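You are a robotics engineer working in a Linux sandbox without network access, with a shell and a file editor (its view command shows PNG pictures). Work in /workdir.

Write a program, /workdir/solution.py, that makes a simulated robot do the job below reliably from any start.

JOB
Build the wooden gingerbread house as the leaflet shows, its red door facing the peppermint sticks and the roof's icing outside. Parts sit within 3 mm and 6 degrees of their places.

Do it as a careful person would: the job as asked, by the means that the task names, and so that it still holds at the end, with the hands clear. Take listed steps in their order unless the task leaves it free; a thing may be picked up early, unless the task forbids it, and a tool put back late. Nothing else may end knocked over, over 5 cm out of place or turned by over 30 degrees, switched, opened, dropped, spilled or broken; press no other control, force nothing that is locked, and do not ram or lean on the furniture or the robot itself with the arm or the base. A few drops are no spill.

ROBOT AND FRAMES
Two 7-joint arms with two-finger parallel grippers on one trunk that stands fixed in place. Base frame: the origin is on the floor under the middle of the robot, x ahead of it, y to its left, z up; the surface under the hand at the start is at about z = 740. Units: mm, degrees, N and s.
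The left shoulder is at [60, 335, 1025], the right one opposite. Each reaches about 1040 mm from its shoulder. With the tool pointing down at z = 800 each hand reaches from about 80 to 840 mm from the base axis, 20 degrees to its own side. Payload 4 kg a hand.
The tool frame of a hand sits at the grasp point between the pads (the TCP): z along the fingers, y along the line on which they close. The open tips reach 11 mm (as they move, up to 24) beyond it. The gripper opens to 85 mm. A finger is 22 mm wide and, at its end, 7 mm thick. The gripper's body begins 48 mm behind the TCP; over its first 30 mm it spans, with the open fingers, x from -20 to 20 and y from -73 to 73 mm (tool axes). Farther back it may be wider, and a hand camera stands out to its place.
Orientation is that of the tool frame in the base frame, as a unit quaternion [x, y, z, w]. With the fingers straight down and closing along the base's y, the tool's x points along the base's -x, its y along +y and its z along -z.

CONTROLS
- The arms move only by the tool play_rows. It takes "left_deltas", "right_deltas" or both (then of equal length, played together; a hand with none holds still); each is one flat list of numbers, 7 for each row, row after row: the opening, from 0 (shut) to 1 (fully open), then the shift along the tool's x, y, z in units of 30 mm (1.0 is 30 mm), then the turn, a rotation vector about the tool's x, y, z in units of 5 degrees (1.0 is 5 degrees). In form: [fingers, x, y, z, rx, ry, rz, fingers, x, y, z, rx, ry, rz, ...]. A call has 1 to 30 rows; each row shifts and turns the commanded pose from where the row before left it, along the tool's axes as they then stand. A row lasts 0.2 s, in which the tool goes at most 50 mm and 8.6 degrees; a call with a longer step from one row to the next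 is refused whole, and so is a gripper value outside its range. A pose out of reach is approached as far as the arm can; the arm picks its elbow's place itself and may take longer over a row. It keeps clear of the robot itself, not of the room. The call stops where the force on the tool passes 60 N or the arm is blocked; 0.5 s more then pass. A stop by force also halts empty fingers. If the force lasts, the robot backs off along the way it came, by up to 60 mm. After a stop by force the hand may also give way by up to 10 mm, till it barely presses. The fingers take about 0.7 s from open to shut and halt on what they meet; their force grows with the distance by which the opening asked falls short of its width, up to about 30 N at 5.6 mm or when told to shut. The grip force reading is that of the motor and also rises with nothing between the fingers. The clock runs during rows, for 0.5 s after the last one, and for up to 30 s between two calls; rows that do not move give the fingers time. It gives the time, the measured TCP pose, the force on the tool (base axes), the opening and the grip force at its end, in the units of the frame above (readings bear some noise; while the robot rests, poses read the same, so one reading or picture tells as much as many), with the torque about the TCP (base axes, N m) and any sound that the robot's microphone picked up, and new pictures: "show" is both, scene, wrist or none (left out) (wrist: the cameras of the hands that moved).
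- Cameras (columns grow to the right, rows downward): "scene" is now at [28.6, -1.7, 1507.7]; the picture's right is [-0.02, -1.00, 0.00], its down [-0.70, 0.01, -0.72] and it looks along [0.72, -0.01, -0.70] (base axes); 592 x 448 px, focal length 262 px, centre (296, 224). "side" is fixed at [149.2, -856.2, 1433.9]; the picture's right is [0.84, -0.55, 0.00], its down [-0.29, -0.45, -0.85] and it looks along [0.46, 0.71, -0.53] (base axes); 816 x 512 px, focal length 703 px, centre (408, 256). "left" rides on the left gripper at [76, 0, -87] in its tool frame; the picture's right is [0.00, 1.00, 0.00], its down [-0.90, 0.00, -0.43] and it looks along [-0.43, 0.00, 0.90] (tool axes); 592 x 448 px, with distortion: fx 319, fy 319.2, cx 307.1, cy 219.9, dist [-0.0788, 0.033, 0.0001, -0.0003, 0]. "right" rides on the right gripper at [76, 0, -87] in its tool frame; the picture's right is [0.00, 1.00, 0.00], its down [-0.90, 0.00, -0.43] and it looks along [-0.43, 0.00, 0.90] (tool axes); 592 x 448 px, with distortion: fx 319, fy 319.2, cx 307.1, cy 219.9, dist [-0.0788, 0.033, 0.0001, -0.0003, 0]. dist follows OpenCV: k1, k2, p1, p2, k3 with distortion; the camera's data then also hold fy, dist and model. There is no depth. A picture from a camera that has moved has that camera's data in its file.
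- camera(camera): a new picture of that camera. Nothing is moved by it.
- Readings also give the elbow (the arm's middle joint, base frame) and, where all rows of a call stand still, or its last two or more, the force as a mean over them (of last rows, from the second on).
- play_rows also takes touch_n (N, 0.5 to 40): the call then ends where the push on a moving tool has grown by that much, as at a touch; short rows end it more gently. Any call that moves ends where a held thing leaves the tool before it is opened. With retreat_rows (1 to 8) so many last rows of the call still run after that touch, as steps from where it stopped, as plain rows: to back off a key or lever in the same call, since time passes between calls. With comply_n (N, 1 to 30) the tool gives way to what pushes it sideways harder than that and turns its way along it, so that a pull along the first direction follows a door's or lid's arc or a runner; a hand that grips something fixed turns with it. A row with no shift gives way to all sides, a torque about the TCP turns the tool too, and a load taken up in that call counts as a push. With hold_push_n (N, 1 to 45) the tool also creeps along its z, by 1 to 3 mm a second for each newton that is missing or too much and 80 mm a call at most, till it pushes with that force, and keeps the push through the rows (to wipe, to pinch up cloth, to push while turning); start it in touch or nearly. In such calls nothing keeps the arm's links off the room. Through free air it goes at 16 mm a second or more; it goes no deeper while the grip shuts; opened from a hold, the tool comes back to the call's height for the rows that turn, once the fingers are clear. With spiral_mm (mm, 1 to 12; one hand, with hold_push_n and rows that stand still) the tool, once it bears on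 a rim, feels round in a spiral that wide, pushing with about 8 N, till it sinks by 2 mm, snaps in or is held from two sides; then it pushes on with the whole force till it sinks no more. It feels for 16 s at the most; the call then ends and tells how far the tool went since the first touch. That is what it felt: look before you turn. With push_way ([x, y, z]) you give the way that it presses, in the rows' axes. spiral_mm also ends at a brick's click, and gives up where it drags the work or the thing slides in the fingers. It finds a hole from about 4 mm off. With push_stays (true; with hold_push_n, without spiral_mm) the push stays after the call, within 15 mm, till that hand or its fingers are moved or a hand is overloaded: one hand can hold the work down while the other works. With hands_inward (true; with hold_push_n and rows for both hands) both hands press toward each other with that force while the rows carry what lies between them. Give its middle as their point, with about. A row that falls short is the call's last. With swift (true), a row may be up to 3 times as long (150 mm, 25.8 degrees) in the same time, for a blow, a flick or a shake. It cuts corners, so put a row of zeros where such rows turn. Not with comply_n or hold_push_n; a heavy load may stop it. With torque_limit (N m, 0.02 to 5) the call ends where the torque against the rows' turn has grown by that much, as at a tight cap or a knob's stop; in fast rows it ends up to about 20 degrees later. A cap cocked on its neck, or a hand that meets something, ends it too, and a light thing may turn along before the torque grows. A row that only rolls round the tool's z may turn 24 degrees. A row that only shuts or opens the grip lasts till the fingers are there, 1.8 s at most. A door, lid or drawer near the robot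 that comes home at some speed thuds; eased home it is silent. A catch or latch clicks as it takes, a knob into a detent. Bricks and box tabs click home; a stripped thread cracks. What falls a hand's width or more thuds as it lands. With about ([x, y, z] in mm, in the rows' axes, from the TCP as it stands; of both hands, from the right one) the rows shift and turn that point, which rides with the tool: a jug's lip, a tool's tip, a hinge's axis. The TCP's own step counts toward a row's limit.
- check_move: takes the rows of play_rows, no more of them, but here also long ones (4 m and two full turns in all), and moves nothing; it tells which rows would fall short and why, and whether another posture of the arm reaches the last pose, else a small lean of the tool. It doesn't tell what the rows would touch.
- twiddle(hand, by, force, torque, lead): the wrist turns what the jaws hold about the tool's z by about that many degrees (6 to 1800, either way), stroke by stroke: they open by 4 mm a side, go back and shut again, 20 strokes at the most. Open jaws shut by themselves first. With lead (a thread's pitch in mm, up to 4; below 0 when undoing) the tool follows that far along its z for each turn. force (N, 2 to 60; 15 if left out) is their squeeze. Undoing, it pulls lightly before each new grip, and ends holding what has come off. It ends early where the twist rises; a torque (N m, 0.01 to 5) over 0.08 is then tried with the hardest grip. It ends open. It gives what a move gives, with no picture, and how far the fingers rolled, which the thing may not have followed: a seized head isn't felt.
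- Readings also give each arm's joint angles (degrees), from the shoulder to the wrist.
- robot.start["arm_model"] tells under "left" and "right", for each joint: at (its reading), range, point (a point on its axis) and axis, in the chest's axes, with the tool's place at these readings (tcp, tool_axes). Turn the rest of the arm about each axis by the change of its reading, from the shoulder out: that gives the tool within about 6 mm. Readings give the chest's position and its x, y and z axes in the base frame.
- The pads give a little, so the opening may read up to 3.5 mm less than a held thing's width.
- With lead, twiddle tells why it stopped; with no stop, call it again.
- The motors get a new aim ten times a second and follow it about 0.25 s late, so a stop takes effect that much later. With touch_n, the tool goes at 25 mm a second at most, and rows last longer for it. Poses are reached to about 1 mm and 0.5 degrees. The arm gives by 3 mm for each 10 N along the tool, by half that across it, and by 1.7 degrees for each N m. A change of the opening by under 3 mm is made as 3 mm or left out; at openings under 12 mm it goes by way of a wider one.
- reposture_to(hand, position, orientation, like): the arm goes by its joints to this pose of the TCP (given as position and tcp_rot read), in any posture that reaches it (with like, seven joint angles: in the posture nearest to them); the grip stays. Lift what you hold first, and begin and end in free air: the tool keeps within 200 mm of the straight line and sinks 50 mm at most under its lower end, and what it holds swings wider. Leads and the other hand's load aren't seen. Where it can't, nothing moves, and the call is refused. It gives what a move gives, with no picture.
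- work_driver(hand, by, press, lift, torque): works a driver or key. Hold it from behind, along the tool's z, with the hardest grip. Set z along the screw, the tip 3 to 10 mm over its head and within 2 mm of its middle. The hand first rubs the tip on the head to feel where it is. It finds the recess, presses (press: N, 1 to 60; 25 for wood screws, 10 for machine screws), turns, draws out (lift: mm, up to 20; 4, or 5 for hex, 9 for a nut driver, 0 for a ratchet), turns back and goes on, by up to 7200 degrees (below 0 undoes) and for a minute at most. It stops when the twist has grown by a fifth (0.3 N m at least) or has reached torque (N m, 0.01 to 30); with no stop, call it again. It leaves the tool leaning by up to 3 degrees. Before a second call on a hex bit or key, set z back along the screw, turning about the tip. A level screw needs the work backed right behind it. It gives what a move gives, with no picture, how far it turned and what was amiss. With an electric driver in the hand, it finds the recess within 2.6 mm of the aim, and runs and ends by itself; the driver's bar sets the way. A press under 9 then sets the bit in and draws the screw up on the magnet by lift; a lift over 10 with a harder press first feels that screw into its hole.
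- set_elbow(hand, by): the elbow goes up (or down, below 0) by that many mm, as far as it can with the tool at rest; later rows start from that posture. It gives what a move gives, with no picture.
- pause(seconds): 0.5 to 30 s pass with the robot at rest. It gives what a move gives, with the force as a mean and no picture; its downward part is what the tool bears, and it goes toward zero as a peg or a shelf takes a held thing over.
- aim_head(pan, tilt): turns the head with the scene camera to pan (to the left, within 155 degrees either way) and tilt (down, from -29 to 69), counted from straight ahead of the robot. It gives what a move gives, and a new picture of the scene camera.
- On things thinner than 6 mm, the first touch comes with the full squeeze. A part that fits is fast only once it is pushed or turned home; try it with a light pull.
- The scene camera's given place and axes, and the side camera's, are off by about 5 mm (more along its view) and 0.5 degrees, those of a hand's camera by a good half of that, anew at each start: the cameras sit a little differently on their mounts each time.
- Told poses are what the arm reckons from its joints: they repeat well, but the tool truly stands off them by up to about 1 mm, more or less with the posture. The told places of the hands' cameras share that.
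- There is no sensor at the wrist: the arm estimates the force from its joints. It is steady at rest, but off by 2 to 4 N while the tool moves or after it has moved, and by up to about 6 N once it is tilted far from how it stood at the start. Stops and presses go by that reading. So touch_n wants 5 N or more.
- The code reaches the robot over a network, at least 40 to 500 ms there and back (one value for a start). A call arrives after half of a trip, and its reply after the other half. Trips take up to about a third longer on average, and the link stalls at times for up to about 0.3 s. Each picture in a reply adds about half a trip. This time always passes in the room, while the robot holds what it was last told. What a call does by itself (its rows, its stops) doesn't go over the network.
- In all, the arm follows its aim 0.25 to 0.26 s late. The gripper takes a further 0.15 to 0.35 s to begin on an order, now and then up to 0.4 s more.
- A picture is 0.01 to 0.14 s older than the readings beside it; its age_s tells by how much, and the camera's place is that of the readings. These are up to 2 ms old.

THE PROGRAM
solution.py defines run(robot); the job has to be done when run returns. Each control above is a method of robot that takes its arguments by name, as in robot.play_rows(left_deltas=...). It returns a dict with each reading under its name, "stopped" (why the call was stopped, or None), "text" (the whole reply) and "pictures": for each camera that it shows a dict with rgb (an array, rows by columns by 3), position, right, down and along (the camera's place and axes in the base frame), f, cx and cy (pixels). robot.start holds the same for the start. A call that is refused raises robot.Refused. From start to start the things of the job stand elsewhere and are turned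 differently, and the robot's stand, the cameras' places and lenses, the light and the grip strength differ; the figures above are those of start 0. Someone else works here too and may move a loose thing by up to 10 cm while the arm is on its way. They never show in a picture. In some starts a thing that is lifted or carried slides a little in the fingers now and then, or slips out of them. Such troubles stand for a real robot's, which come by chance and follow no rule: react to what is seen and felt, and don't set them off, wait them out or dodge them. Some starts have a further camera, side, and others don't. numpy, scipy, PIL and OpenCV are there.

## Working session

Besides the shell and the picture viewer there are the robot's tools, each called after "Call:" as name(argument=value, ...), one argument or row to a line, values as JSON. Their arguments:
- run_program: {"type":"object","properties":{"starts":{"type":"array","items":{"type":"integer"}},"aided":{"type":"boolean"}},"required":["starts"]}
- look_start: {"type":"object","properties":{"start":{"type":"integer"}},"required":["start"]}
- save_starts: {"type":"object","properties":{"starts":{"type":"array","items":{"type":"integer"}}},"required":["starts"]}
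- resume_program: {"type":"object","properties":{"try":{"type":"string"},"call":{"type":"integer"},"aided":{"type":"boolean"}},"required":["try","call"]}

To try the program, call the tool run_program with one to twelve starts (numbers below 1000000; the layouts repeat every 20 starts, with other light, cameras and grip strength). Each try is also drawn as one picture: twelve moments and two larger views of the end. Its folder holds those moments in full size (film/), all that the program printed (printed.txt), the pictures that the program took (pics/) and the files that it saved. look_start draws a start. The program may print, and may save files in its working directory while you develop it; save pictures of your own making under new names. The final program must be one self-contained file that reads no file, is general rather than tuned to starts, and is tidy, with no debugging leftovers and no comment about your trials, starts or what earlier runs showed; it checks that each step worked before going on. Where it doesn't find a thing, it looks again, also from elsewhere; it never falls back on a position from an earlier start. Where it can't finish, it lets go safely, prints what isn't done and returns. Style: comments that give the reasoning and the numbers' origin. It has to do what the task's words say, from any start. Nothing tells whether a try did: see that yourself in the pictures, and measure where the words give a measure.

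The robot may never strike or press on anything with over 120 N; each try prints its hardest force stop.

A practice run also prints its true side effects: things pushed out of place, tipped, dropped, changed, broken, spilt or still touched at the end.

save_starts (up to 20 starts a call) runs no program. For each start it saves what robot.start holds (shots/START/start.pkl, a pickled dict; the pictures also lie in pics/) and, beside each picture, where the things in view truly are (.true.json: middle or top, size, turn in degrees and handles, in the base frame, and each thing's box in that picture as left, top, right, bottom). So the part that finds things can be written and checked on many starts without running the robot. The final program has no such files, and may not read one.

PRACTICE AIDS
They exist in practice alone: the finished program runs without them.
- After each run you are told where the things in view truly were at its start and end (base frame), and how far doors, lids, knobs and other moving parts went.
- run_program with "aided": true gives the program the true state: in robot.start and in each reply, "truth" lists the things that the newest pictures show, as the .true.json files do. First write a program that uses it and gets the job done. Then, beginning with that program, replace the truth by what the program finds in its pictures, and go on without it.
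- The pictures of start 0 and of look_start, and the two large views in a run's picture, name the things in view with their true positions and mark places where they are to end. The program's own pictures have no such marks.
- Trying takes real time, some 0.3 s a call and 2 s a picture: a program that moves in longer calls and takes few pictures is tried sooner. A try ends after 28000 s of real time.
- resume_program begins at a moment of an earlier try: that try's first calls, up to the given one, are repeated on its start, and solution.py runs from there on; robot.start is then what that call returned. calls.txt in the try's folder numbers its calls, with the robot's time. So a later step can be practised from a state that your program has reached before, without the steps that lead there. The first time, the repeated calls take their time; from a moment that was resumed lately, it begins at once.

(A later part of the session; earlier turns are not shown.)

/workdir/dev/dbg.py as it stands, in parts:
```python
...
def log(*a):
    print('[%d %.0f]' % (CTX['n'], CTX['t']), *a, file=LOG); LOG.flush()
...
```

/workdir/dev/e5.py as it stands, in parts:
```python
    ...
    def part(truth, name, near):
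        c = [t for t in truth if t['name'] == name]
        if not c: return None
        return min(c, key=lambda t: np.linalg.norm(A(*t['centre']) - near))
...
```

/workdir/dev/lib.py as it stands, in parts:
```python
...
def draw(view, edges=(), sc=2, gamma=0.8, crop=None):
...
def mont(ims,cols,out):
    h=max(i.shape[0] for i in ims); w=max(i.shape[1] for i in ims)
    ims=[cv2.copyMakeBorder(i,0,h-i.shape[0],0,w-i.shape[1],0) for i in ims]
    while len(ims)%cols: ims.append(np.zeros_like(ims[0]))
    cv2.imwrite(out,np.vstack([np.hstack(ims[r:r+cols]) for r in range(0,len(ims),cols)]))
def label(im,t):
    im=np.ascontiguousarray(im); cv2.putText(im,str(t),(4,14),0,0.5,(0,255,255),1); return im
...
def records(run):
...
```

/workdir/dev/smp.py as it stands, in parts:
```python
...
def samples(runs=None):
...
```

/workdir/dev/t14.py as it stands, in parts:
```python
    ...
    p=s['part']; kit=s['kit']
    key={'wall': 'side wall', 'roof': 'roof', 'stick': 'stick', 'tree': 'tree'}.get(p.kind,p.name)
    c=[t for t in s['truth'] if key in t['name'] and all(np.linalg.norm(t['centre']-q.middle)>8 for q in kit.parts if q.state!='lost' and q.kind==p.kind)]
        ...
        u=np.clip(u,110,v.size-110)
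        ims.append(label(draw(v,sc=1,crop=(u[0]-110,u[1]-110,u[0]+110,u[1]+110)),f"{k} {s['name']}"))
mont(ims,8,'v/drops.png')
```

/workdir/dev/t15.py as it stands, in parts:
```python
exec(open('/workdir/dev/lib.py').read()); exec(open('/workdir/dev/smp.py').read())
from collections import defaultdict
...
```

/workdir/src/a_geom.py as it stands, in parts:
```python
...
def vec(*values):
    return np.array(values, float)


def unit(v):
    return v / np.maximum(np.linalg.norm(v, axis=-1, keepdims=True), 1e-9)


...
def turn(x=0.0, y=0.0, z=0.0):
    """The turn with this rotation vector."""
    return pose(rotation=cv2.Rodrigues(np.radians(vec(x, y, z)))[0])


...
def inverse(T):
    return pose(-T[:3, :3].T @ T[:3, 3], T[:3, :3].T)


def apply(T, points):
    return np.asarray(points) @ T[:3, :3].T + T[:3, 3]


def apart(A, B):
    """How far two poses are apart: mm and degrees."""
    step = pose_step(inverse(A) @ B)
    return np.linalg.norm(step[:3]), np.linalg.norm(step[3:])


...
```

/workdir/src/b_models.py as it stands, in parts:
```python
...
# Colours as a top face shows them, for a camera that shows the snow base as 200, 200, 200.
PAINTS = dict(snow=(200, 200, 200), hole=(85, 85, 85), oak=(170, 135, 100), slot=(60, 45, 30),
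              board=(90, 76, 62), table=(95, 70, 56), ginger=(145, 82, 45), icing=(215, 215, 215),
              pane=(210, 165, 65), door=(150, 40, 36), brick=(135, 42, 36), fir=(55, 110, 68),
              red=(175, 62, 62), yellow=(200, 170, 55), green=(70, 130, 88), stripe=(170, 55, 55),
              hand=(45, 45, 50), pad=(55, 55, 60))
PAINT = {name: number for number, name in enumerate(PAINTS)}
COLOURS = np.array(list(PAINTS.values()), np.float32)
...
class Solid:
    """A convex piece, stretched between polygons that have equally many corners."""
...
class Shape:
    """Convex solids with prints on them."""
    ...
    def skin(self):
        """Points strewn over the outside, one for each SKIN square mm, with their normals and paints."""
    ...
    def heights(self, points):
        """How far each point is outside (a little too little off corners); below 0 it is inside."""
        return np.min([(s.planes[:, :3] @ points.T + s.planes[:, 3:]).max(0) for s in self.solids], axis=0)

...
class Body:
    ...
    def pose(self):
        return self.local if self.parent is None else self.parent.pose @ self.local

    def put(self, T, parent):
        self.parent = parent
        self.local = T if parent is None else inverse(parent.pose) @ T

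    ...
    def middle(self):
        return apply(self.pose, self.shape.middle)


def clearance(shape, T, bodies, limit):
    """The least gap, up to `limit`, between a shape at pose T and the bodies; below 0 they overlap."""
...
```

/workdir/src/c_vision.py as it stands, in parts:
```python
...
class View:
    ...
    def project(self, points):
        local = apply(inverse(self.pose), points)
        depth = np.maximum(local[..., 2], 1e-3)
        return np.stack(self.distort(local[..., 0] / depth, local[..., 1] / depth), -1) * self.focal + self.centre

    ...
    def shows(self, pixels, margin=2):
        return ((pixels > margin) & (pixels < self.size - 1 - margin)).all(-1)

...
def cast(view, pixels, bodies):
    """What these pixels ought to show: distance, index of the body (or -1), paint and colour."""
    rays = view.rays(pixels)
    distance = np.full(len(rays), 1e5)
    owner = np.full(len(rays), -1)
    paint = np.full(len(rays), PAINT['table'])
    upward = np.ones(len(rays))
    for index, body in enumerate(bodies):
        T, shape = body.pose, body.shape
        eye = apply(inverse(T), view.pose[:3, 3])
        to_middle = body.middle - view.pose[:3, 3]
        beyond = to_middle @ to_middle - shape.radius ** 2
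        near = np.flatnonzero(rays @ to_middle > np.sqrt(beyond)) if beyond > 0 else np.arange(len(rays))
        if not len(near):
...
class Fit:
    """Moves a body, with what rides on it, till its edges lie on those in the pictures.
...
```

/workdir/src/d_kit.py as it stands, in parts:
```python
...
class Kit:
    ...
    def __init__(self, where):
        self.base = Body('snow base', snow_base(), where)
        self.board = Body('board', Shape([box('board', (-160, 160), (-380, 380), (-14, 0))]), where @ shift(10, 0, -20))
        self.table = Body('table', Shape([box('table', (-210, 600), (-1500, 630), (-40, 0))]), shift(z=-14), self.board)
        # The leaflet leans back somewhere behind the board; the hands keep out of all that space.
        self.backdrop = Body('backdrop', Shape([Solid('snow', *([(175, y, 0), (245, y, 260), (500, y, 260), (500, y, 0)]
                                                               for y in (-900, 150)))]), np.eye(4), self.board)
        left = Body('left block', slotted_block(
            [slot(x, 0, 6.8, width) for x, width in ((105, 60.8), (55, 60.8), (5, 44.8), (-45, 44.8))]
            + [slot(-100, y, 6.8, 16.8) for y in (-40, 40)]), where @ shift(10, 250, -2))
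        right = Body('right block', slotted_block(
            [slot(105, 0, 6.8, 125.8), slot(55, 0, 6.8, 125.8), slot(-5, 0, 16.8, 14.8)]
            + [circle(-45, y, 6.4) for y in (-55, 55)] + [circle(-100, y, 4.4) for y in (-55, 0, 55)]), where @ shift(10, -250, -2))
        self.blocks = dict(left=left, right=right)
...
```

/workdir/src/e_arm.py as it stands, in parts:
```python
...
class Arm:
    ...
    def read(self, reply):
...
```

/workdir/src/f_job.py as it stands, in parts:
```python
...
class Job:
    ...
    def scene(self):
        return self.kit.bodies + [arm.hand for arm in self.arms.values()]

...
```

```bash
cd /workdir; python - <<'EOF'
import re
s=open('src/b_models.py').read()
s=s.replace("""oak=(170, 135, 100), slot=(60, 45, 30),
              board=(90, 76, 62), table=(95, 70, 56), ginger=(145, 82, 45), icing=(215, 215, 215),
              pane=(210, 165, 65), door=(150, 40, 36), brick=(135, 42, 36), fir=(55, 110, 68),
              red=(175, 62, 62), yellow=(200, 170, 55), green=(70, 130, 88), stripe=(170, 55, 55),
              hand=(45, 45, 50), pad=(55, 55, 60))""","""oak=(172, 134, 96), slot=(60, 45, 30),
              board=(92, 75, 60), table=(96, 70, 54), ginger=(147, 81, 40), icing=(215, 215, 215),
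              pane=(210, 165, 65), door=(145, 52, 46), brick=(138, 42, 36), fir=(60, 105, 60),
              red=(177, 62, 56), yellow=(204, 165, 53), green=(78, 128, 83), stripe=(170, 55, 55),
              hand=(45, 45, 50), pad=(55, 55, 60))""")
open('src/b_models.py','w').write(s)
EOF
cat >> src/c_vision.py <<'EOF'
class Evidence:
    """How much likelier each pixel of a view is under each of a part's paints than under the known scene."""

    FLOOR = -4.0        # log-likelihood of a pixel that nothing explains

    def __init__(self, view, part, scene):
        self.view = view
        grid = np.stack(np.meshgrid(*(np.arange(0, n, 2.0) for n in view.size)), -1)
        depth, _, paint, colour = (a.reshape(grid.shape[:2] + a.shape[1:]) for a in cast(view, grid.reshape(-1, 2), scene))
        rgb = view.rgb[::2, ::2]
        # The known scene gets the benefit of a few pixels' doubt.
        known = np.max([self.likelihood(rgb, np.roll(colour, (a, b), (0, 1)), 0.05) for a in (-1, 0, 1) for b in (-1, 0, 1)], 0)
        hand = cv2.dilate(np.isin(paint, (PAINT['hand'], PAINT['pad'])).astype(np.uint8), np.ones((5, 5))) > 0
        self.depth = np.where(hand, 0, depth)
        self.gains = np.zeros((len(PAINTS), *known.shape), np.float32)
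        for number in np.unique(part.shape.skin[2]):
            self.gains[number] = cv2.GaussianBlur(self.likelihood(rgb, 0.9 * COLOURS[number], 0.07) - known, (0, 0), 0.7)

    def likelihood(self, rgb, colour, spread):
        """Tint keeps within `spread` but for the grain; shadows change brightness by some 50 %."""
        size = np.linalg.norm(rgb, axis=-1) + 1
        tint = np.linalg.norm(unit(rgb) - unit(colour), axis=-1) / (spread + 2 / size)
        light = np.log(size / np.linalg.norm(colour, axis=-1) / 0.75) / 0.55
        return np.logaddexp(-0.5 * (tint ** 2 + light ** 2), self.FLOOR)

    def gain(self, points, paints):
        """The gain at these points, 0 where they would be hidden; and the directions toward the camera."""
        pixels = self.view.project(points)
        column, row = np.moveaxis(np.clip(pixels / 2 + 0.5, 0, self.view.size // 2 - 1).astype(int), -1, 0)
        way = self.view.pose[:3, 3] - points
        distance = np.sqrt(np.einsum('...i,...i', way, way))
        seen = self.view.shows(pixels) & (distance < self.depth[row, column] + 3)
        return seen * self.gains[paints, row, column], way / distance[..., None]


def locate(part, views, scenes, centre, span):
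    """Searches the views for a part that lies anyhow within `span` of `centre`; gives likely poses, the best first.

    Random poses start where all views show the part's paints, and climb toward covering as much
    evidence as they can. They are weeded out slowly, since a part looks much alike when turned over.
    """
    evidence = [Evidence(view, part, scene) for view, scene in zip(views, scenes)]
    points, normals, paints = part.shape.skin
    points = points - part.shape.middle
    random = np.random.default_rng(0)

    def scores(places, turns, count):
        matrices = turns.as_matrix().transpose(0, 2, 1)
        at, facing = points[:count] @ matrices + places[:, None], normals[:count] @ matrices
        gains = (e.gain(at, paints[:count]) for e in evidence)
        return sum((gain * np.maximum(np.einsum('...i,...i', way, facing), 0)).mean(1) for gain, way in gains) / len(views)

    cells = np.mgrid[-span:span:5, -span:span:5, -35:130:5].reshape(3, -1).T + centre
    votes = sum(np.max([e.gain(cells, number)[0] for number in np.unique(paints)], 0) for e in evidence)
    votes = np.maximum(votes, 0.01) ** 4
    places = cells[random.choice(len(cells), 1500, p=votes / votes.sum())]
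    turns = Rotation.random(len(places), random_state=1)
    for keep, count, size in ((500, 60, 1), (200, 100, 0.7), (100, 200, 0.4), (50, 400, 0.2), (25, 800, 0.08)):
        best = scores(places, turns, count)
        order = np.argsort(-best)[:keep]
        places, turns, best = places[order], turns[order], best[order]
        for _ in range(24):
            scale = size * random.uniform(0.2, 1, (keep, 1))
            moved = places + scale * random.normal(0, 0.2 * part.shape.radius, (keep, 3))
            swung = Rotation.from_rotvec(scale * random.normal(0, 0.5, (keep, 3))) * turns
            tried = scores(moved, swung, count)
            better = tried > best
            places[better], turns[better], best[better] = moved[better], swung[better], tried[better]
    return [(best[k], pose(places[k], turns[k].as_matrix()) @ pose(-part.shape.middle)) for k in np.argsort(-best)]


EOF
cat > dev/t16.py <<'EOF'
exec(open('/workdir/dev/lib.py').read()); exec(open('/workdir/dev/smp.py').read())
import sys
ims=[]; found={}
sel=[int(a) for a in sys.argv[1:]]
for k,s in enumerate(samples()):
    p=s['part']; kit=s['kit']
    for q in kit.parts:
        if (s['run'],q.name) in found: q.put(found[s['run'],q.name],None); q.state='loose'
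    if sel and k not in sel: continue
    key={'wall': 'side wall', 'roof': 'roof', 'stick': 'stick', 'tree': 'tree'}.get(p.kind,p.name)
    c=[t for t in s['truth'] if key in t['name'] and all(np.linalg.norm(t['centre']-q.middle)>8 for q in kit.parts if q.state!='lost' and q.kind==p.kind)]
    t=min(c,key=lambda t:np.linalg.norm(t['centre']-p.middle))
    t0=time.time()
    scenes=[kit.bodies+h for h in s['hands']]
    L=locate(p,s['views'],scenes,np.r_[p.middle[:2],kit.base.pose[2,3]],180)
    t1=time.time()
    p.state='loose'; out=[]; done=[]
    for sc,T in L:
        if any(apart(T,U)[1]<25 for U in done) or len(done)>=5: continue
        done.append(T); p.put(T,None)
        f=Fit(p,s['views'],kit.bodies,(3,3,3,5,5,5),T@pose(p.shape.middle),reaches=(8,5,3))
        out.append((f.match,sc,p.pose,f))
    m,sc,T,f=max(out,key=lambda o:o[0]+0.3*o[1]/L[0][0]); p.put(T,None)
    if m>0.45: found[s['run'],p.name]=T
    print(k,p.name,'%.1fs %.1fs'%(t1-t0,time.time()-t1),' '.join('%.2f/%.2f'%o[:2] for o in out),'n',f.count,'err',(t['centre']-p.middle).round(),'tilt %d/%d'%(np.degrees(np.arccos(T[2,2])),t['tilt']))
    v=min(s['views'],key=lambda v:np.linalg.norm(v.project(p.middle)-(296,150))); u=v.project(p.middle).astype(int)
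    u=np.clip(u,110,v.size-110)
    ims.append(label(draw(v,f.edges,sc=1,crop=(u[0]-110,u[1]-110,u[0]+110,u[1]+110)),f"{k} {s['name']}"))
mont(ims,8,'v/drops.png')
EOF
python dev/t16.py
```

```text
0 door gable 2.5s 0.4s 0.73/1.55 0.21/1.45 0.36/1.43 0.28/1.43 0.29/1.39 n 573 err [-1. -1.  0.] tilt 91/90
1 left wall 2.2s 0.2s 0.84/1.05 0.83/1.05 n 867 err [-1.  0.  1.] tilt 92/93
2 left roof panel 2.0s 0.3s 0.28/0.67 0.16/0.65 0.16/0.64 0.18/0.63 n 535 err [-14.   4.  20.] tilt 54/50
3 chimney 2.3s 0.2s 0.69/0.69 0.72/0.66 0.54/0.61 n 337 err [-1. -0.  1.] tilt 84/83
4 left tree 2.3s 0.3s 0.74/0.31 0.74/0.30 0.72/0.25 0.41/0.23 0.26/0.21 n 271 err [-1.  0.  0.] tilt 47/47
5 yellow gumdrop 2.2s 0.1s 0.88/0.80 0.81/0.79 0.82/0.76 n 150 err [ 0. -0.  1.] tilt 96/94
6 window gable 2.2s 0.5s 0.51/0.25 0.18/0.25 0.17/0.24 0.52/0.24 0.26/0.24 n 627 err [-13.  -2.  26.] tilt 155/25
7 window gable 2.1s 0.5s 0.83/0.98 0.83/0.98 0.17/0.79 0.30/0.76 0.17/0.75 n 1391 err [0. 0. 0.] tilt 106/106
8 right wall 2.0s 0.2s 0.82/1.03 0.81/1.01 n 804 err [0. 0. 0.] tilt 108/109
9 right roof panel 2.6s 0.4s 0.83/0.93 0.72/0.87 0.93/0.80 0.77/0.74 n 1986 err [-0.  0.  0.] tilt 89/90
10 chimney 2.4s 0.3s 0.59/0.59 0.53/0.58 0.59/0.57 0.22/0.55 0.50/0.54 n 306 err [-0.  2.  2.] tilt 88/89
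11 left stick 2.9s 0.2s 0.17/0.23 0.21/0.23 0.22/0.23 0.17/0.23 0.21/0.23 n 176 err [174.  68.  30.] tilt 90/64
12 red gumdrop 2.3s 0.1s 0.72/0.57 0.65/0.56 n 130 err [1. 1. 0.] tilt 87/94
13 chimney 2.4s 0.2s 0.94/0.48 0.92/0.47 0.56/0.44 0.56/0.42 n 250 err [0. 1. 1.] tilt 0/0
14 right stick 2.1s 0.3s 0.11/0.21 0.10/0.21 0.13/0.21 0.11/0.21 0.13/0.21 n 198 err [218. 128.  -7.] tilt 90/90
15 right tree 2.3s 0.2s 0.89/1.05 0.90/0.99 0.90/0.91 n 301 err [-2.  1.  2.] tilt 90/90
16 yellow gumdrop 2.1s 0.2s 0.44/0.63 0.46/0.63 0.46/0.62 0.41/0.62 0.49/0.62 n 181 err [-0.  0. -3.] tilt 178/0
17 green gumdrop 2.0s 0.3s 0.69/0.55 0.54/0.55 0.51/0.55 0.43/0.55 0.49/0.54 n 144 err [0. 0. 2.] tilt 85/94
18 chimney 2.2s 0.2s 0.63/0.66 0.50/0.65 0.39/0.63 0.25/0.57 n 311 err [ 2. -1. -0.] tilt 91/89
19 right stick 2.3s 0.3s 0.02/0.22 0.03/0.22 0.03/0.22 0.02/0.21 0.01/0.21 n 271 err [210.  23. -33.] tilt 65/0
20 right tree 2.1s 0.1s 0.50/1.10 0.52/1.04 n 301 err [-0. -1. -1.] tilt 103/105
21 yellow gumdrop 2.1s 0.2s 0.84/0.77 0.66/0.76 0.48/0.74 0.48/0.74 n 137 err [ 2. -0. -1.] tilt 86/94
22 green gumdrop 2.0s 0.2s 0.48/0.49 0.55/0.49 0.42/0.49 0.57/0.48 0.51/0.48 n 126 err [2. 5. 2.] tilt 95/0
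23 chimney 2.3s 0.3s 0.80/0.42 0.31/0.37 0.33/0.37 0.30/0.36 0.30/0.36 n 203 err [3. 1. 2.] tilt 87/89
24 right stick 2.0s 0.2s 0.14/0.23 0.07/0.23 0.11/0.23 0.12/0.23 0.11/0.23 n 196 err [205.  85.   3.] tilt 87/90
25 right tree 2.1s 0.2s 0.74/0.32 0.73/0.31 0.49/0.27 0.75/0.25 0.43/0.24 n 292 err [3. 0. 1.] tilt 86/87
26 yellow gumdrop 2.6s 0.2s 0.08/0.04 0.05/0.03 0.04/0.03 0.06/0.03 0.02/0.02 n 128 err [-295. -180. -880.] tilt 75/94
27 green gumdrop 1.9s 0.2s 0.51/0.50 0.57/0.50 0.47/0.50 0.53/0.49 0.49/0.49 n 114 err [-0.  5.  1.] tilt 91/0
28 chimney 2.3s 0.3s 0.22/0.39 0.31/0.38 0.44/0.34 0.25/0.31 0.05/0.26 n 344 err [-1. -1. -0.] tilt 88/89
29 right stick 2.0s 0.1s 0.07/0.42 n 197 err [-151.  -23.    4.] tilt 72/0
30 right tree 2.1s 0.2s 0.09/0.07 0.03/0.06 0.06/0.06 0.06/0.06 0.07/0.06 n 188 err [190. 262. -37.] tilt 64/90
31 yellow gumdrop 2.1s 0.2s 0.48/0.61 0.51/0.61 0.47/0.60 0.48/0.60 0.50/0.60 n 176 err [ 1.  1. -4.] tilt 177/0
32 green gumdrop 2.2s 0.2s 0.44/0.52 0.55/0.52 0.42/0.51 0.49/0.51 0.55/0.51 n 118 err [ 1.  6. -0.] tilt 96/0
```

```bash
cd /workdir; python - <<'EOF'
s=open('src/c_vision.py').read()
s=s[:s.index('class Evidence:')]
s+='''class Evidence:
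    """How much likelier each pixel of a view is under each of a part's paints than under the known scene."""

    def __init__(self, view, part, scene):
        self.view = view
        grid = np.stack(np.meshgrid(*(np.arange(0, n, 2.0) for n in view.size)), -1)
        depth, _, paint, colour = (a.reshape(grid.shape[:2] + a.shape[1:]) for a in cast(view, grid.reshape(-1, 2), scene))
        rgb = view.rgb[::2, ::2]
        # The known scene gets the benefit of a few pixels' doubt, and the unknown room that of any colour.
        known = np.max([self.likelihood(rgb, np.roll(colour, (a, b), (0, 1)), 0.05) for a in (-1, 0, 1) for b in (-1, 0, 1)], 0)
        known = np.maximum(known, -3)
        hand = cv2.dilate(np.isin(paint, (PAINT['hand'], PAINT['pad'])).astype(np.uint8), np.ones((5, 5))) > 0
        self.depth = np.where(hand, 0, depth)
        self.gains = np.zeros((len(PAINTS), *known.shape), np.float32)
        for number in np.unique(part.shape.skin[2]):
            gain = np.maximum(self.likelihood(rgb, 0.9 * COLOURS[number], 0.08) - known, -2.5)
            self.gains[number] = cv2.GaussianBlur(gain, (0, 0), 0.6)

    @staticmethod
    def likelihood(rgb, colour, spread):
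        """As a logarithm. Tint keeps within `spread` but for the grain; shadows change brightness by some 50 %."""
        size = np.linalg.norm(rgb, axis=-1) + 1
        tint = np.linalg.norm(unit(rgb) - unit(colour), axis=-1) / (spread + 2 / size)
        light = np.log(size / np.linalg.norm(colour, axis=-1) / 0.75) / 0.55
        return -0.5 * (tint ** 2 + light ** 2)

    def gain(self, points, paints):
        """The gain at these points, 0 where they would be hidden; and the directions toward the camera."""
        pixels = self.view.project(points)
        column, row = np.moveaxis(np.clip(pixels / 2 + 0.5, 0, self.view.size // 2 - 1).astype(int), -1, 0)
        way = self.view.pose[:3, 3] - points
        distance = np.sqrt(np.einsum('...i,...i', way, way))
        seen = self.view.shows(pixels) & (distance < self.depth[row, column] + 3)
        return seen * self.gains[paints, row, column], way / distance[..., None]


class Search:
    """Looks in some views for a part that may lie anyhow: poses climb at random toward covering the most evidence."""

    def __init__(self, part, views, scenes):
        self.shape, self.random = part.shape, np.random.default_rng(0)
        self.evidence = [Evidence(view, part, scene) for view, scene in zip(views, scenes)]

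    def scores(self, middles, turns, count):
        points, normals, paints = (column[:count] for column in self.shape.skin)
        matrices = turns.as_matrix().transpose(0, 2, 1)
        at, facing = (points - self.shape.middle) @ matrices + middles[:, None], normals @ matrices
        gains = (evidence.gain(at, paints) for evidence in self.evidence)
        return np.mean([(gain * np.maximum(np.einsum('...i,...i', way, facing), 0)).mean(1) for gain, way in gains], 0)

    def climb(self, middles, turns, keep, count, stride, swing):
        """Climbs from the best `keep` poses, judged by `count` points; gives them back with their scores."""
        best = self.scores(middles, turns, count)
        order = np.argsort(-best)[:keep]
        middles, turns, best = middles[order], turns[order], best[order]
        for _ in range(24):
            scale = self.random.uniform(0.2, 1, (len(best), 1))
            moved = middles + scale * self.random.normal(0, stride * self.shape.radius, middles.shape)
            swung = Rotation.from_rotvec(scale * self.random.normal(0, swing, middles.shape), degrees=True) * turns
            tried = self.scores(moved, swung, count)
            better = tried > best
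            middles[better], turns[better], best[better] = moved[better], swung[better], tried[better]
        return middles, turns, best

    def poses(self, cells):
        """Likely poses of the part, somewhere among these points, each with its score."""
        paints = np.unique(self.shape.skin[2])
        votes = sum(np.max([evidence.gain(cells, paint)[0] for paint in paints], 0) for evidence in self.evidence)
        votes = np.maximum(votes, 0.01) ** 4
        middles, turns = cells[self.random.choice(len(cells), 1500, p=votes / votes.sum())], Rotation.random(1500, random_state=1)
        for keep, count, stride, swing in ((500, 60, 0.2, 30), (200, 120, 0.15, 20), (60, 250, 0.08, 10), (20, 500, 0.04, 5)):
            middles, turns, best = self.climb(middles, turns, keep, count, stride, swing)
        # The parts look much alike when turned over or round, so the best pose is tried in all those ways, and upright.
        first = best.argmax()
        over = Rotation.from_euler('xz', [(x, z) for x in range(0, 360, 30) for z in (0, 90, 180, 270)], degrees=True)
        upright = Rotation.from_euler('z', range(0, 360, 30), degrees=True)
        turns = Rotation.concatenate([turns[first] * over.inv(), upright, turns])
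        middles = np.vstack([np.tile(middles[first], (len(over) + len(upright), 1)), middles])
        for count, stride, swing in ((250, 0.1, 3), (500, 0.04, 2)):
            middles, turns, best = self.climb(middles, turns, len(middles), count, stride, swing)
        return [(best[k], pose(middles[k], turns[k].as_matrix()) @ pose(-self.shape.middle)) for k in np.argsort(-best)]


'''
open('src/c_vision.py','w').write(s)
s=open('dev/t16.py').read()
s=s.replace("L=locate(p,s['views'],scenes,np.r_[p.middle[:2],kit.base.pose[2,3]],180)","""cells=np.mgrid[-200:200:5,-200:200:5,-35:130:5].reshape(3,-1).T+np.r_[p.middle[:2],kit.base.pose[2,3]]
    cells=cells[kit.backdrop.shape.heights(apply(inverse(kit.backdrop.pose),cells))>-40]
    L=Search(p,s['views'],scenes).poses(cells)""")
s=s.replace("if any(apart(T,U)[1]<25 for U in done) or len(done)>=5: continue","if any(apart(T@turn(z=y),U)[1]<15 for U in done for y in (p.turns if p.kind!='stick' else (0,180))) or len(done)>=25 or sc<0.6*L[0][0]: continue")
s=s.replace("out.append((f.match,sc,p.pose,f))","g=clearance(p.shape,p.pose,[b for b in kit.bodies if b is not p],10); out.append((f.match,sc,p.pose,f,g))")
s=s.replace("m,sc,T,f=max(out,key=lambda o:o[0]+0.3*o[1]/L[0][0]); p.put(T,None)","out.sort(key=lambda o:-(o[0]+0.5*o[1]/L[0][0])); m,sc,T,f,g=out[0]; p.put(T,None)")
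s=s.replace("' '.join('%.2f/%.2f'%o[:2] for o in out)","len(out),' '.join('%.2f/%.2f/%d/%.0f'%(*o[:2],np.degrees(np.arccos(o[2][2,2])),o[4]) for o in out[:3])")
open('dev/t16.py','w').write(s)
EOF
python dev/t16.py
```

```text
0 door gable 2.6s 2.2s 24 0.74/1.17/91/-0 0.78/1.04/91/-1 0.37/1.06/87/-10 n 555 err [-1. -1.  0.] tilt 91/90
1 left wall 2.4s 0.7s 7 0.84/0.74/92/-3 0.83/0.65/92/-3 0.85/0.56/92/-3 n 873 err [-1.  0.  1.] tilt 92/93
2 left roof panel 2.5s 1.7s 19 0.72/0.50/130/-1 0.45/0.48/50/-3 0.30/0.47/54/-3 n 554 err [-1. -0.  0.] tilt 130/50
3 chimney 2.4s 1.1s 16 0.72/0.47/84/-1 0.72/0.44/84/-1 0.70/0.41/84/-1 n 337 err [-1. -0.  1.] tilt 84/83
4 left tree 2.3s 0.5s 7 0.74/0.19/47/-1 0.73/0.18/48/-1 0.70/0.13/46/-1 n 272 err [-1.  0.  0.] tilt 47/47
5 yellow gumdrop 2.3s 2.3s 23 0.81/0.59/95/-0 0.82/0.57/103/-1 0.84/0.53/97/-1 n 153 err [ 0. -0.  1.] tilt 95/94
6 window gable 2.5s 1.4s 13 0.89/0.19/24/-3 0.39/0.17/152/-9 0.31/0.13/117/-20 n 933 err [-0. -2. -1.] tilt 24/25
7 window gable 2.6s 0.9s 7 0.83/0.74/106/-1 0.42/0.55/102/-3 0.20/0.50/92/-1 n 1409 err [0. 0. 0.] tilt 106/106
8 right wall 2.5s 0.9s 10 0.82/0.73/108/0 0.83/0.68/108/0 0.81/0.69/108/0 n 794 err [0. 0. 0.] tilt 108/109
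9 right roof panel 2.5s 0.9s 10 0.93/0.56/89/0 0.84/0.67/91/3 0.83/0.64/90/4 n 1986 err [-0.  0.  0.] tilt 89/90
10 chimney 2.4s 1.8s 25 0.81/0.33/87/-1 0.79/0.31/89/-1 0.59/0.38/90/-3 n 329 err [-0.  1.  1.] tilt 87/89
11 left stick 2.2s 1.0s 18 0.17/0.13/95/10 0.13/0.14/123/10 0.16/0.13/122/10 n 229 err [-191.   49. -115.] tilt 95/64
12 red gumdrop 2.5s 2.5s 22 0.73/0.41/87/-1 0.74/0.38/86/-2 0.71/0.39/93/-1 n 131 err [1. 1. 1.] tilt 87/94
13 chimney 2.5s 0.6s 9 0.92/0.34/0/0 0.94/0.28/0/0 0.91/0.26/0/0 n 252 err [0. 1. 1.] tilt 0/0
14 right stick 2.4s 0.3s 3 0.89/0.28/91/-1 0.85/0.24/87/-2 0.88/0.18/88/-1 n 325 err [-0.  0.  1.] tilt 91/90
15 right tree 2.4s 0.6s 9 0.92/0.72/90/-1 0.90/0.67/90/-1 0.89/0.67/90/-2 n 327 err [-2.  1.  2.] tilt 90/90
16 yellow gumdrop 2.4s 1.5s 14 0.89/0.41/3/-1 0.79/0.42/5/-0 0.54/0.40/23/-2 n 104 err [0. 0. 1.] tilt 3/0
17 green gumdrop 2.4s 2.1s 20 0.88/0.28/91/0 0.75/0.37/83/-2 0.56/0.38/85/-2 n 147 err [-0.  0.  1.] tilt 91/94
18 chimney 2.5s 1.2s 19 0.61/0.43/87/-2 0.50/0.45/90/-1 0.50/0.41/96/-4 n 332 err [ 1. -0.  1.] tilt 87/89
19 right stick 2.5s 1.2s 25 0.13/0.07/92/10 0.09/0.08/66/10 0.18/0.06/144/10 n 107 err [-215.  -14.  -63.] tilt 92/0
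20 right tree 2.4s 0.6s 9 0.52/0.77/105/-0 0.51/0.77/103/-0 0.54/0.63/103/0 n 254 err [-0. -1. -0.] tilt 105/105
21 yellow gumdrop 2.3s 3.0s 25 0.77/0.57/84/-0 0.81/0.52/87/1 0.68/0.56/107/-2 n 136 err [ 2. -0.  0.] tilt 84/94
22 green gumdrop 2.4s 2.1s 20 0.92/0.31/1/-9 0.93/0.29/0/-9 0.59/0.34/94/-6 n 105 err [ 1. -1. -0.] tilt 1/0
23 chimney 2.4s 1.8s 25 0.78/0.27/87/-4 0.85/0.21/88/-2 0.86/0.19/91/-1 n 196 err [3. 1. 3.] tilt 87/89
24 right stick 2.2s 0.4s 6 0.86/0.24/89/-1 0.83/0.23/88/-1 0.85/0.17/92/-2 n 298 err [3. 0. 1.] tilt 89/90
25 right tree 2.3s 0.4s 6 0.74/0.24/86/-1 0.74/0.21/86/-1 0.73/0.17/87/-0 n 289 err [3. 0. 1.] tilt 86/87
26 yellow gumdrop 2.4s 2.3s 22 0.09/0.07/84/10 0.03/0.08/70/10 0.14/0.06/121/10 n 113 err [-292. -178. -883.] tilt 84/94
27 green gumdrop 2.3s 2.1s 21 1.00/0.31/1/-9 0.99/0.30/3/-9 0.98/0.26/3/-9 n 97 err [ 2. -0.  1.] tilt 1/0
28 chimney 2.3s 1.3s 22 0.70/0.34/90/0 0.60/0.31/77/-6 0.59/0.29/69/-9 n 321 err [-0. -1. -1.] tilt 90/89
29 right stick 2.4s 1.3s 25 0.13/0.13/0/10 0.12/0.12/172/10 0.07/0.13/4/10 n 210 err [267.  51. -18.] tilt 0/0
30 right tree 2.2s 0.6s 12 0.39/0.10/54/10 0.27/0.10/39/10 0.24/0.10/37/10 n 89 err [-24.  79. -72.] tilt 54/90
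31 yellow gumdrop 2.3s 2.3s 21 0.93/0.40/1/1 0.90/0.39/0/1 0.81/0.37/6/2 n 110 err [ 0.  1. -1.] tilt 1/0
32 green gumdrop 2.2s 2.9s 25 0.86/0.32/0/1 0.88/0.30/1/1 0.55/0.36/91/4 n 110 err [-0.  0. -0.] tilt 0/0
```

```bash
cd /workdir; python - <<'EOF'
s=open('src/c_vision.py').read()
s=s.replace("""        # The known scene gets the benefit of a few pixels' doubt, and the unknown room that of any colour.
""","""        # The known scene gets the benefit of a few pixels' doubt; any pixel may be some unknown thing.
""")
s=s.replace("""        hand = cv2.dilate(np.isin(paint, (PAINT['hand'], PAINT['pad'])).astype(np.uint8), np.ones((5, 5))) > 0
        self.depth = np.where(hand, 0, depth)
""","""        mute = np.isin(paint, [PAINT[name] for name in ('hand', 'pad', 'room')])
        self.depth = np.where(cv2.dilate(mute.astype(np.uint8), np.ones((5, 5))), 0, depth)
""")
s=s.replace("paint = np.full(len(rays), PAINT['table'])","paint = np.full(len(rays), PAINT['room'])")
open('src/c_vision.py','w').write(s)
s=open('src/b_models.py').read()
s=s.replace("hand=(45, 45, 50), pad=(55, 55, 60))","hand=(45, 45, 50), pad=(55, 55, 60), room=(96, 70, 54))")
open('src/b_models.py','w').write(s)
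s=open('src/d_kit.py').read()
s=s.replace("Shape([Solid('snow', *([(175","Shape([Solid('room', *([(175")
open('src/d_kit.py','w').write(s)
s=open('dev/t16.py').read()
s=s.replace("scenes=[kit.bodies+h for h in s['hands']]","scenes=[kit.bodies+h+[kit.backdrop] for h in s['hands']]").replace("cells))>-40]","cells))>0]")
open('dev/t16.py','w').write(s)
EOF
python dev/t16.py 9 10 11 12 13 14 18 19 20 23 24 28 29 30
```

```text
9 right roof panel 2.4s 0.8s 8 0.83/0.66/90/4 0.85/0.62/91/4 0.93/0.49/89/0 n 494 err [-0.  0. -5.] tilt 90/90
10 chimney 2.4s 1.7s 25 0.80/0.33/88/-1 0.77/0.31/89/-1 0.78/0.29/88/-1 n 331 err [-0.  1.  1.] tilt 88/89
11 left stick 2.4s 0.4s 6 0.82/0.12/115/-2 0.70/0.12/116/-7 0.81/0.09/63/-2 n 234 err [1. 3. 2.] tilt 115/64
12 red gumdrop 2.4s 1.8s 19 0.79/0.41/86/-1 0.65/0.41/91/-1 0.69/0.37/85/-2 n 137 err [1. 1. 1.] tilt 86/94
13 chimney 2.2s 0.4s 8 0.92/0.34/0/0 0.92/0.27/0/-0 0.91/0.26/0/-0 n 252 err [0. 1. 1.] tilt 0/0
14 right stick 2.2s 0.7s 11 0.86/0.25/92/-2 0.89/0.23/89/-1 0.85/0.24/86/-2 n 317 err [-1.  0.  0.] tilt 92/90
18 chimney 2.1s 1.1s 20 0.62/0.43/87/-2 0.51/0.43/91/-4 0.48/0.44/89/-1 n 331 err [ 1. -0.  1.] tilt 87/89
19 right stick 2.1s 0.9s 21 0.15/0.03/38/10 0.16/0.03/143/10 0.14/0.03/35/10 n 130 err [105. 139. -22.] tilt 38/0
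20 right tree 2.1s 0.7s 12 0.56/0.75/104/-1 0.52/0.76/101/-0 0.51/0.77/105/-0 n 232 err [-0. -1. -1.] tilt 104/105
23 chimney 2.0s 1.5s 25 0.92/0.22/89/-2 0.86/0.22/89/-2 0.76/0.27/87/-4 n 229 err [ 3. -0.  1.] tilt 89/89
24 right stick 2.1s 0.5s 8 0.87/0.25/88/-1 0.85/0.25/89/-0 0.81/0.22/88/-1 n 299 err [2. 0. 1.] tilt 88/90
28 chimney 2.0s 1.0s 19 0.70/0.33/90/1 0.73/0.29/90/0 0.64/0.30/71/-8 n 315 err [-0. -1. -1.] tilt 90/89
29 right stick 2.1s 1.1s 25 0.24/0.02/130/10 0.17/0.02/23/4 0.17/0.02/36/10 n 76 err [141.  56.   4.] tilt 130/0
30 right tree 2.1s 0.5s 10 0.29/0.15/60/10 0.24/0.15/66/10 0.27/0.12/39/10 n 90 err [-14.  62. -54.] tilt 60/90
```

```bash
cd /workdir; python - <<'EOF'
exec(open('/workdir/dev/lib.py').read())
R=records('012_start39')
for i in (115,117,118,119):
    n,kw,r=R[i]; print(i,n,r.get('left_grip_width'),r.get('left_grasp_force'),r.get('stopped'), len(kw.get('left_deltas',[]))//7)
print(R[117][2]['text'][:900])
# stick close-ups
exec(open('/workdir/dev/smp.py').read())
ims=[]
for k,s in enumerate(samples()):
    if k in (14,24,11):
        t=[t for t in s['truth'] if 'stick' in t['name'] and t['tilt']>30][0]; print(t)
        for v in s['views']:
            u=v.project(vec(*t['centre'])).astype(int)
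            ims.append(cv2.resize(v.raw[max(u[1]-45,0):u[1]+45,max(u[0]-45,0):u[0]+45,::-1].astype(np.uint8),None,fx=4,fy=4,interpolation=cv2.INTER_CUBIC))
mont(ims,3,'v/a.png')
EOF
```

```text
115 play_rows 6.0 43.4 None 3
117 play_rows 0.0 35.9 stopped in row 8 (left hand): the held thing left the tool; the commanded pose is now the measured one 12
118 play_rows 84.8 0.0 None 1
119 check_move None None None 5
time_s: 156.2
left_position: [394.6, 52.5, 965.2]
left_tcp_rot: [-0.509, 0.861, 0.003, -0.001]
left_force: [-0.8, -1.1, 1.9]
left_ft_torque: [0.17, -0.18, -0.11]
left_grip_width: 0.0
left_grasp_force: 35.9
left_joint angles: [6.0, 30.6, -51.5, 93.8, 25.4, 68.4, 55.5]
left_elbow: [270.0, 315.8, 1388.9]
right_position: [431.9, -413.5, 1014.7]
right_tcp_rot: [0.705, 0.709, -0.001, -0.001]
right_force: [0.2, 1.1, -2.3]
right_ft_torque: [-0.23, 0.13, 0.08]
right_grip_width: 50.4
right_grasp_force: 0.1
right_joint angles: [-34.4, 14.1, -27.0, 98.1, 6.8, 69.6, 96.0]
right_elbow: [139.0, -391.1, 1433.8]
left joints allow a turn about the tool's z of: [160.0, -260.0]
chest position: [0.0, 0.0, 1024.7]
chest axes: [[1.0, 0.0, 0.0], [0.0, 1.0, 0.0], [0.0, 0.0, 1.0]]
head pan, tilt: [-7.3, 60.0]
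heard: thud
stopped in row 8 (left hand): the held thing left the tool; the commanded pose is now the mea
{'name': 'peppermint stick', 'centre': [331.0, -143.0, 772.0], 'size': [12.0, 12.0, 60.0], 'yaw': -70.0, 'tilt': 64, 'foot_top_z': [752.0, 791.0]}
{'name': 'peppermint stick', 'centre': [396.0, -99.0, 760.0], 'size': [12.0, 12.0, 60.0], 'yaw': -94.0, 'tilt': 90, 'foot_top_z': [754.0, 767.0]}
{'name': 'peppermint stick', 'centre': [370.0, -149.0, 760.0], 'size': [12.0, 12.0, 60.0], 'yaw': 50.0, 'tilt': 90, 'foot_top_z': [753.0, 767.0]}
```

View /workdir/v/a.png

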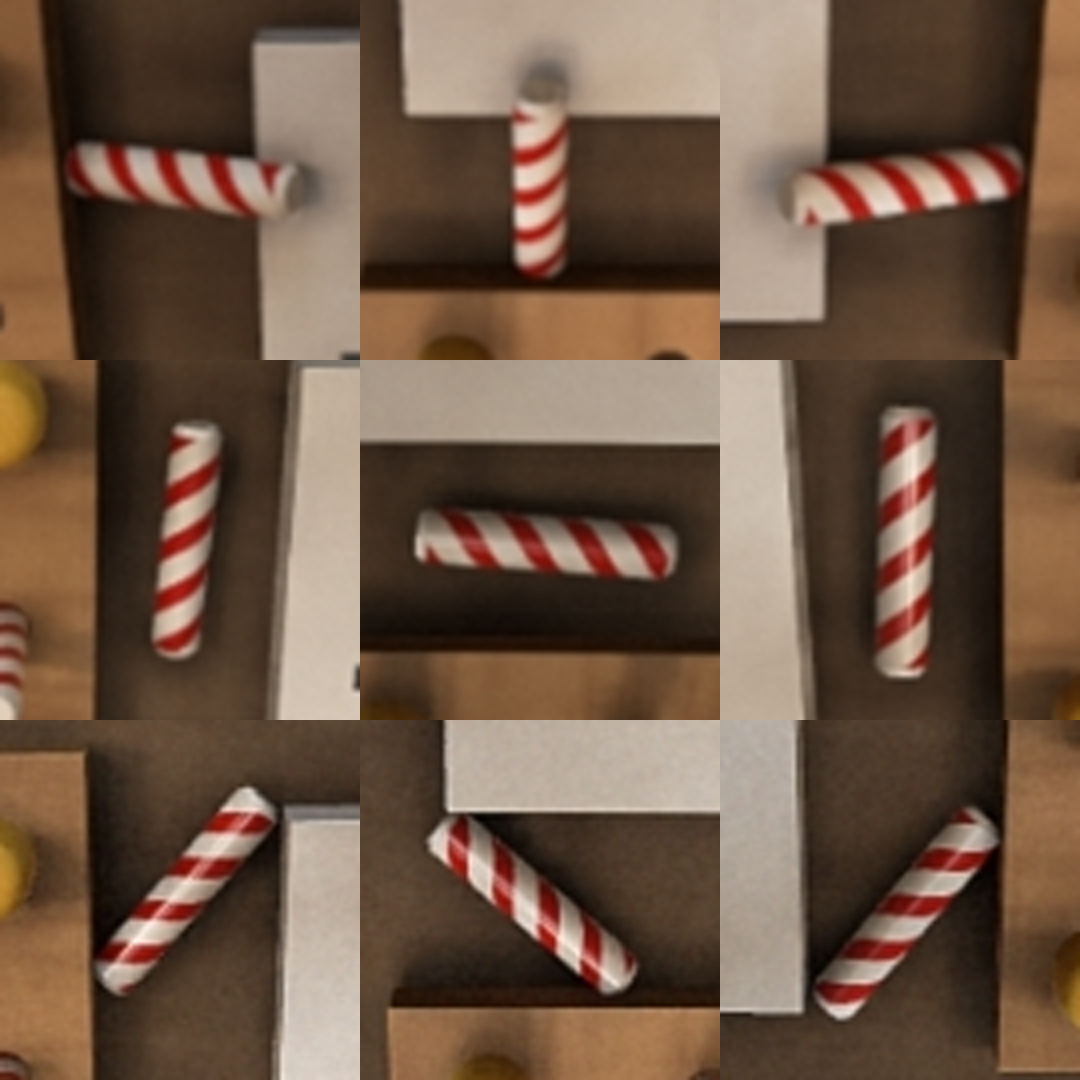

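```bash
cd /workdir; cp dev/t16.py dev/t17.py; python - <<'EOF'
s=open('dev/t17.py').read()
s=s.replace("out.sort(key=lambda o:-(o[0]+0.5*o[1]/L[0][0]))","out.sort(key=lambda o:-(o[0]-0.45)*o[3].count)")
s=s.replace("    if m>0.45:","    for o in out[:8]: print('   %.2f %d %.2f'%(o[0],o[3].count,o[1]),o[2][2,:3],apply(o[2],p.shape.middle)-t['centre'])\n    mont([draw(v,f.edges,sc=1) for v in s['views']],3,'v/a.png')\n    if m>0.45:")
open('dev/t17.py','w').write(s)
EOF
python dev/t17.py 2
```

```text
   0.34 333 0.95 [0.97 0.14 0.2 ] [-121.42  115.98  -80.77]
   0.30 339 0.90 [ 0.98 -0.12 -0.16] [-122.28  115.64  -81.86]
   0.22 351 0.96 [ 0.82  0.16 -0.55] [-117.62  110.12  -76.33]
   0.16 303 0.85 [ 0.86  0.32 -0.4 ] [-119.51  114.29  -81.38]
   0.20 393 0.97 [ 0.94 -0.18 -0.28] [-119.01  116.49  -74.77]
   0.14 325 0.89 [ 0.96 -0.27  0.01] [-116.98  114.94  -83.44]
   0.12 406 1.01 [ 0.99 -0.05 -0.08] [-129.29  123.45  -86.6 ]
   0.14 441 1.02 [ 0.97 -0.01  0.23] [-113.77  115.7   -82.44]
2 left roof panel 1.9s 0.8s 14 0.34/0.95/78/-8 0.30/0.90/99/-6 0.22/0.96/123/-10 n 333 err [ 121. -116.   81.] tilt 78/50
```

View /workdir/v/a.png

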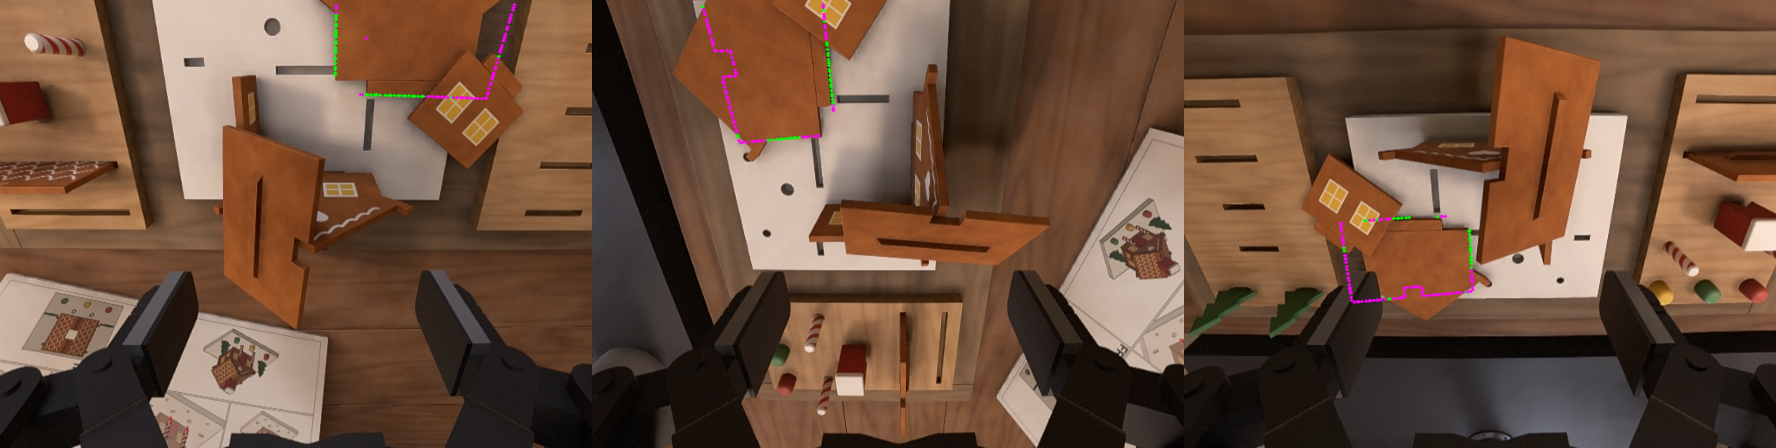

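```bash
cd /workdir; python dev/t17.py 0 1 2 | tail -9
```

```text
   0.32 302 0.36 [ 0.99 -0.11  0.04] [  7.96  -5.5  -94.66]
   0.28 257 0.47 [ 0.99 -0.11  0.08] [ 10.91  -8.34 -92.84]
   0.34 515 0.46 [ 0.81  0.09 -0.58] [  2.84  -1.95 -18.48]
   0.23 284 0.29 [ 0.4  -0.14  0.9 ] [ 23.75 -19.11 -87.76]
   0.28 447 0.43 [ 0.73 -0.14  0.67] [  3.39   0.72 -56.93]
   0.21 358 0.38 [ 0.91 -0.06 -0.42] [ 10.92  -6.95 -80.15]
   0.18 316 0.45 [ 0.73 -0.37  0.57] [  7.93  -4.22 -74.49]
   0.10 248 0.37 [ 0.97  0.22 -0.14] [  7.88  -8.92 -88.76]
2 left roof panel 1.9s 1.3s 19 0.32/0.36/87/-10 0.28/0.47/85/-10 0.34/0.46/125/-3 n 302 err [-8.  6. 95.] tilt 87/50
```

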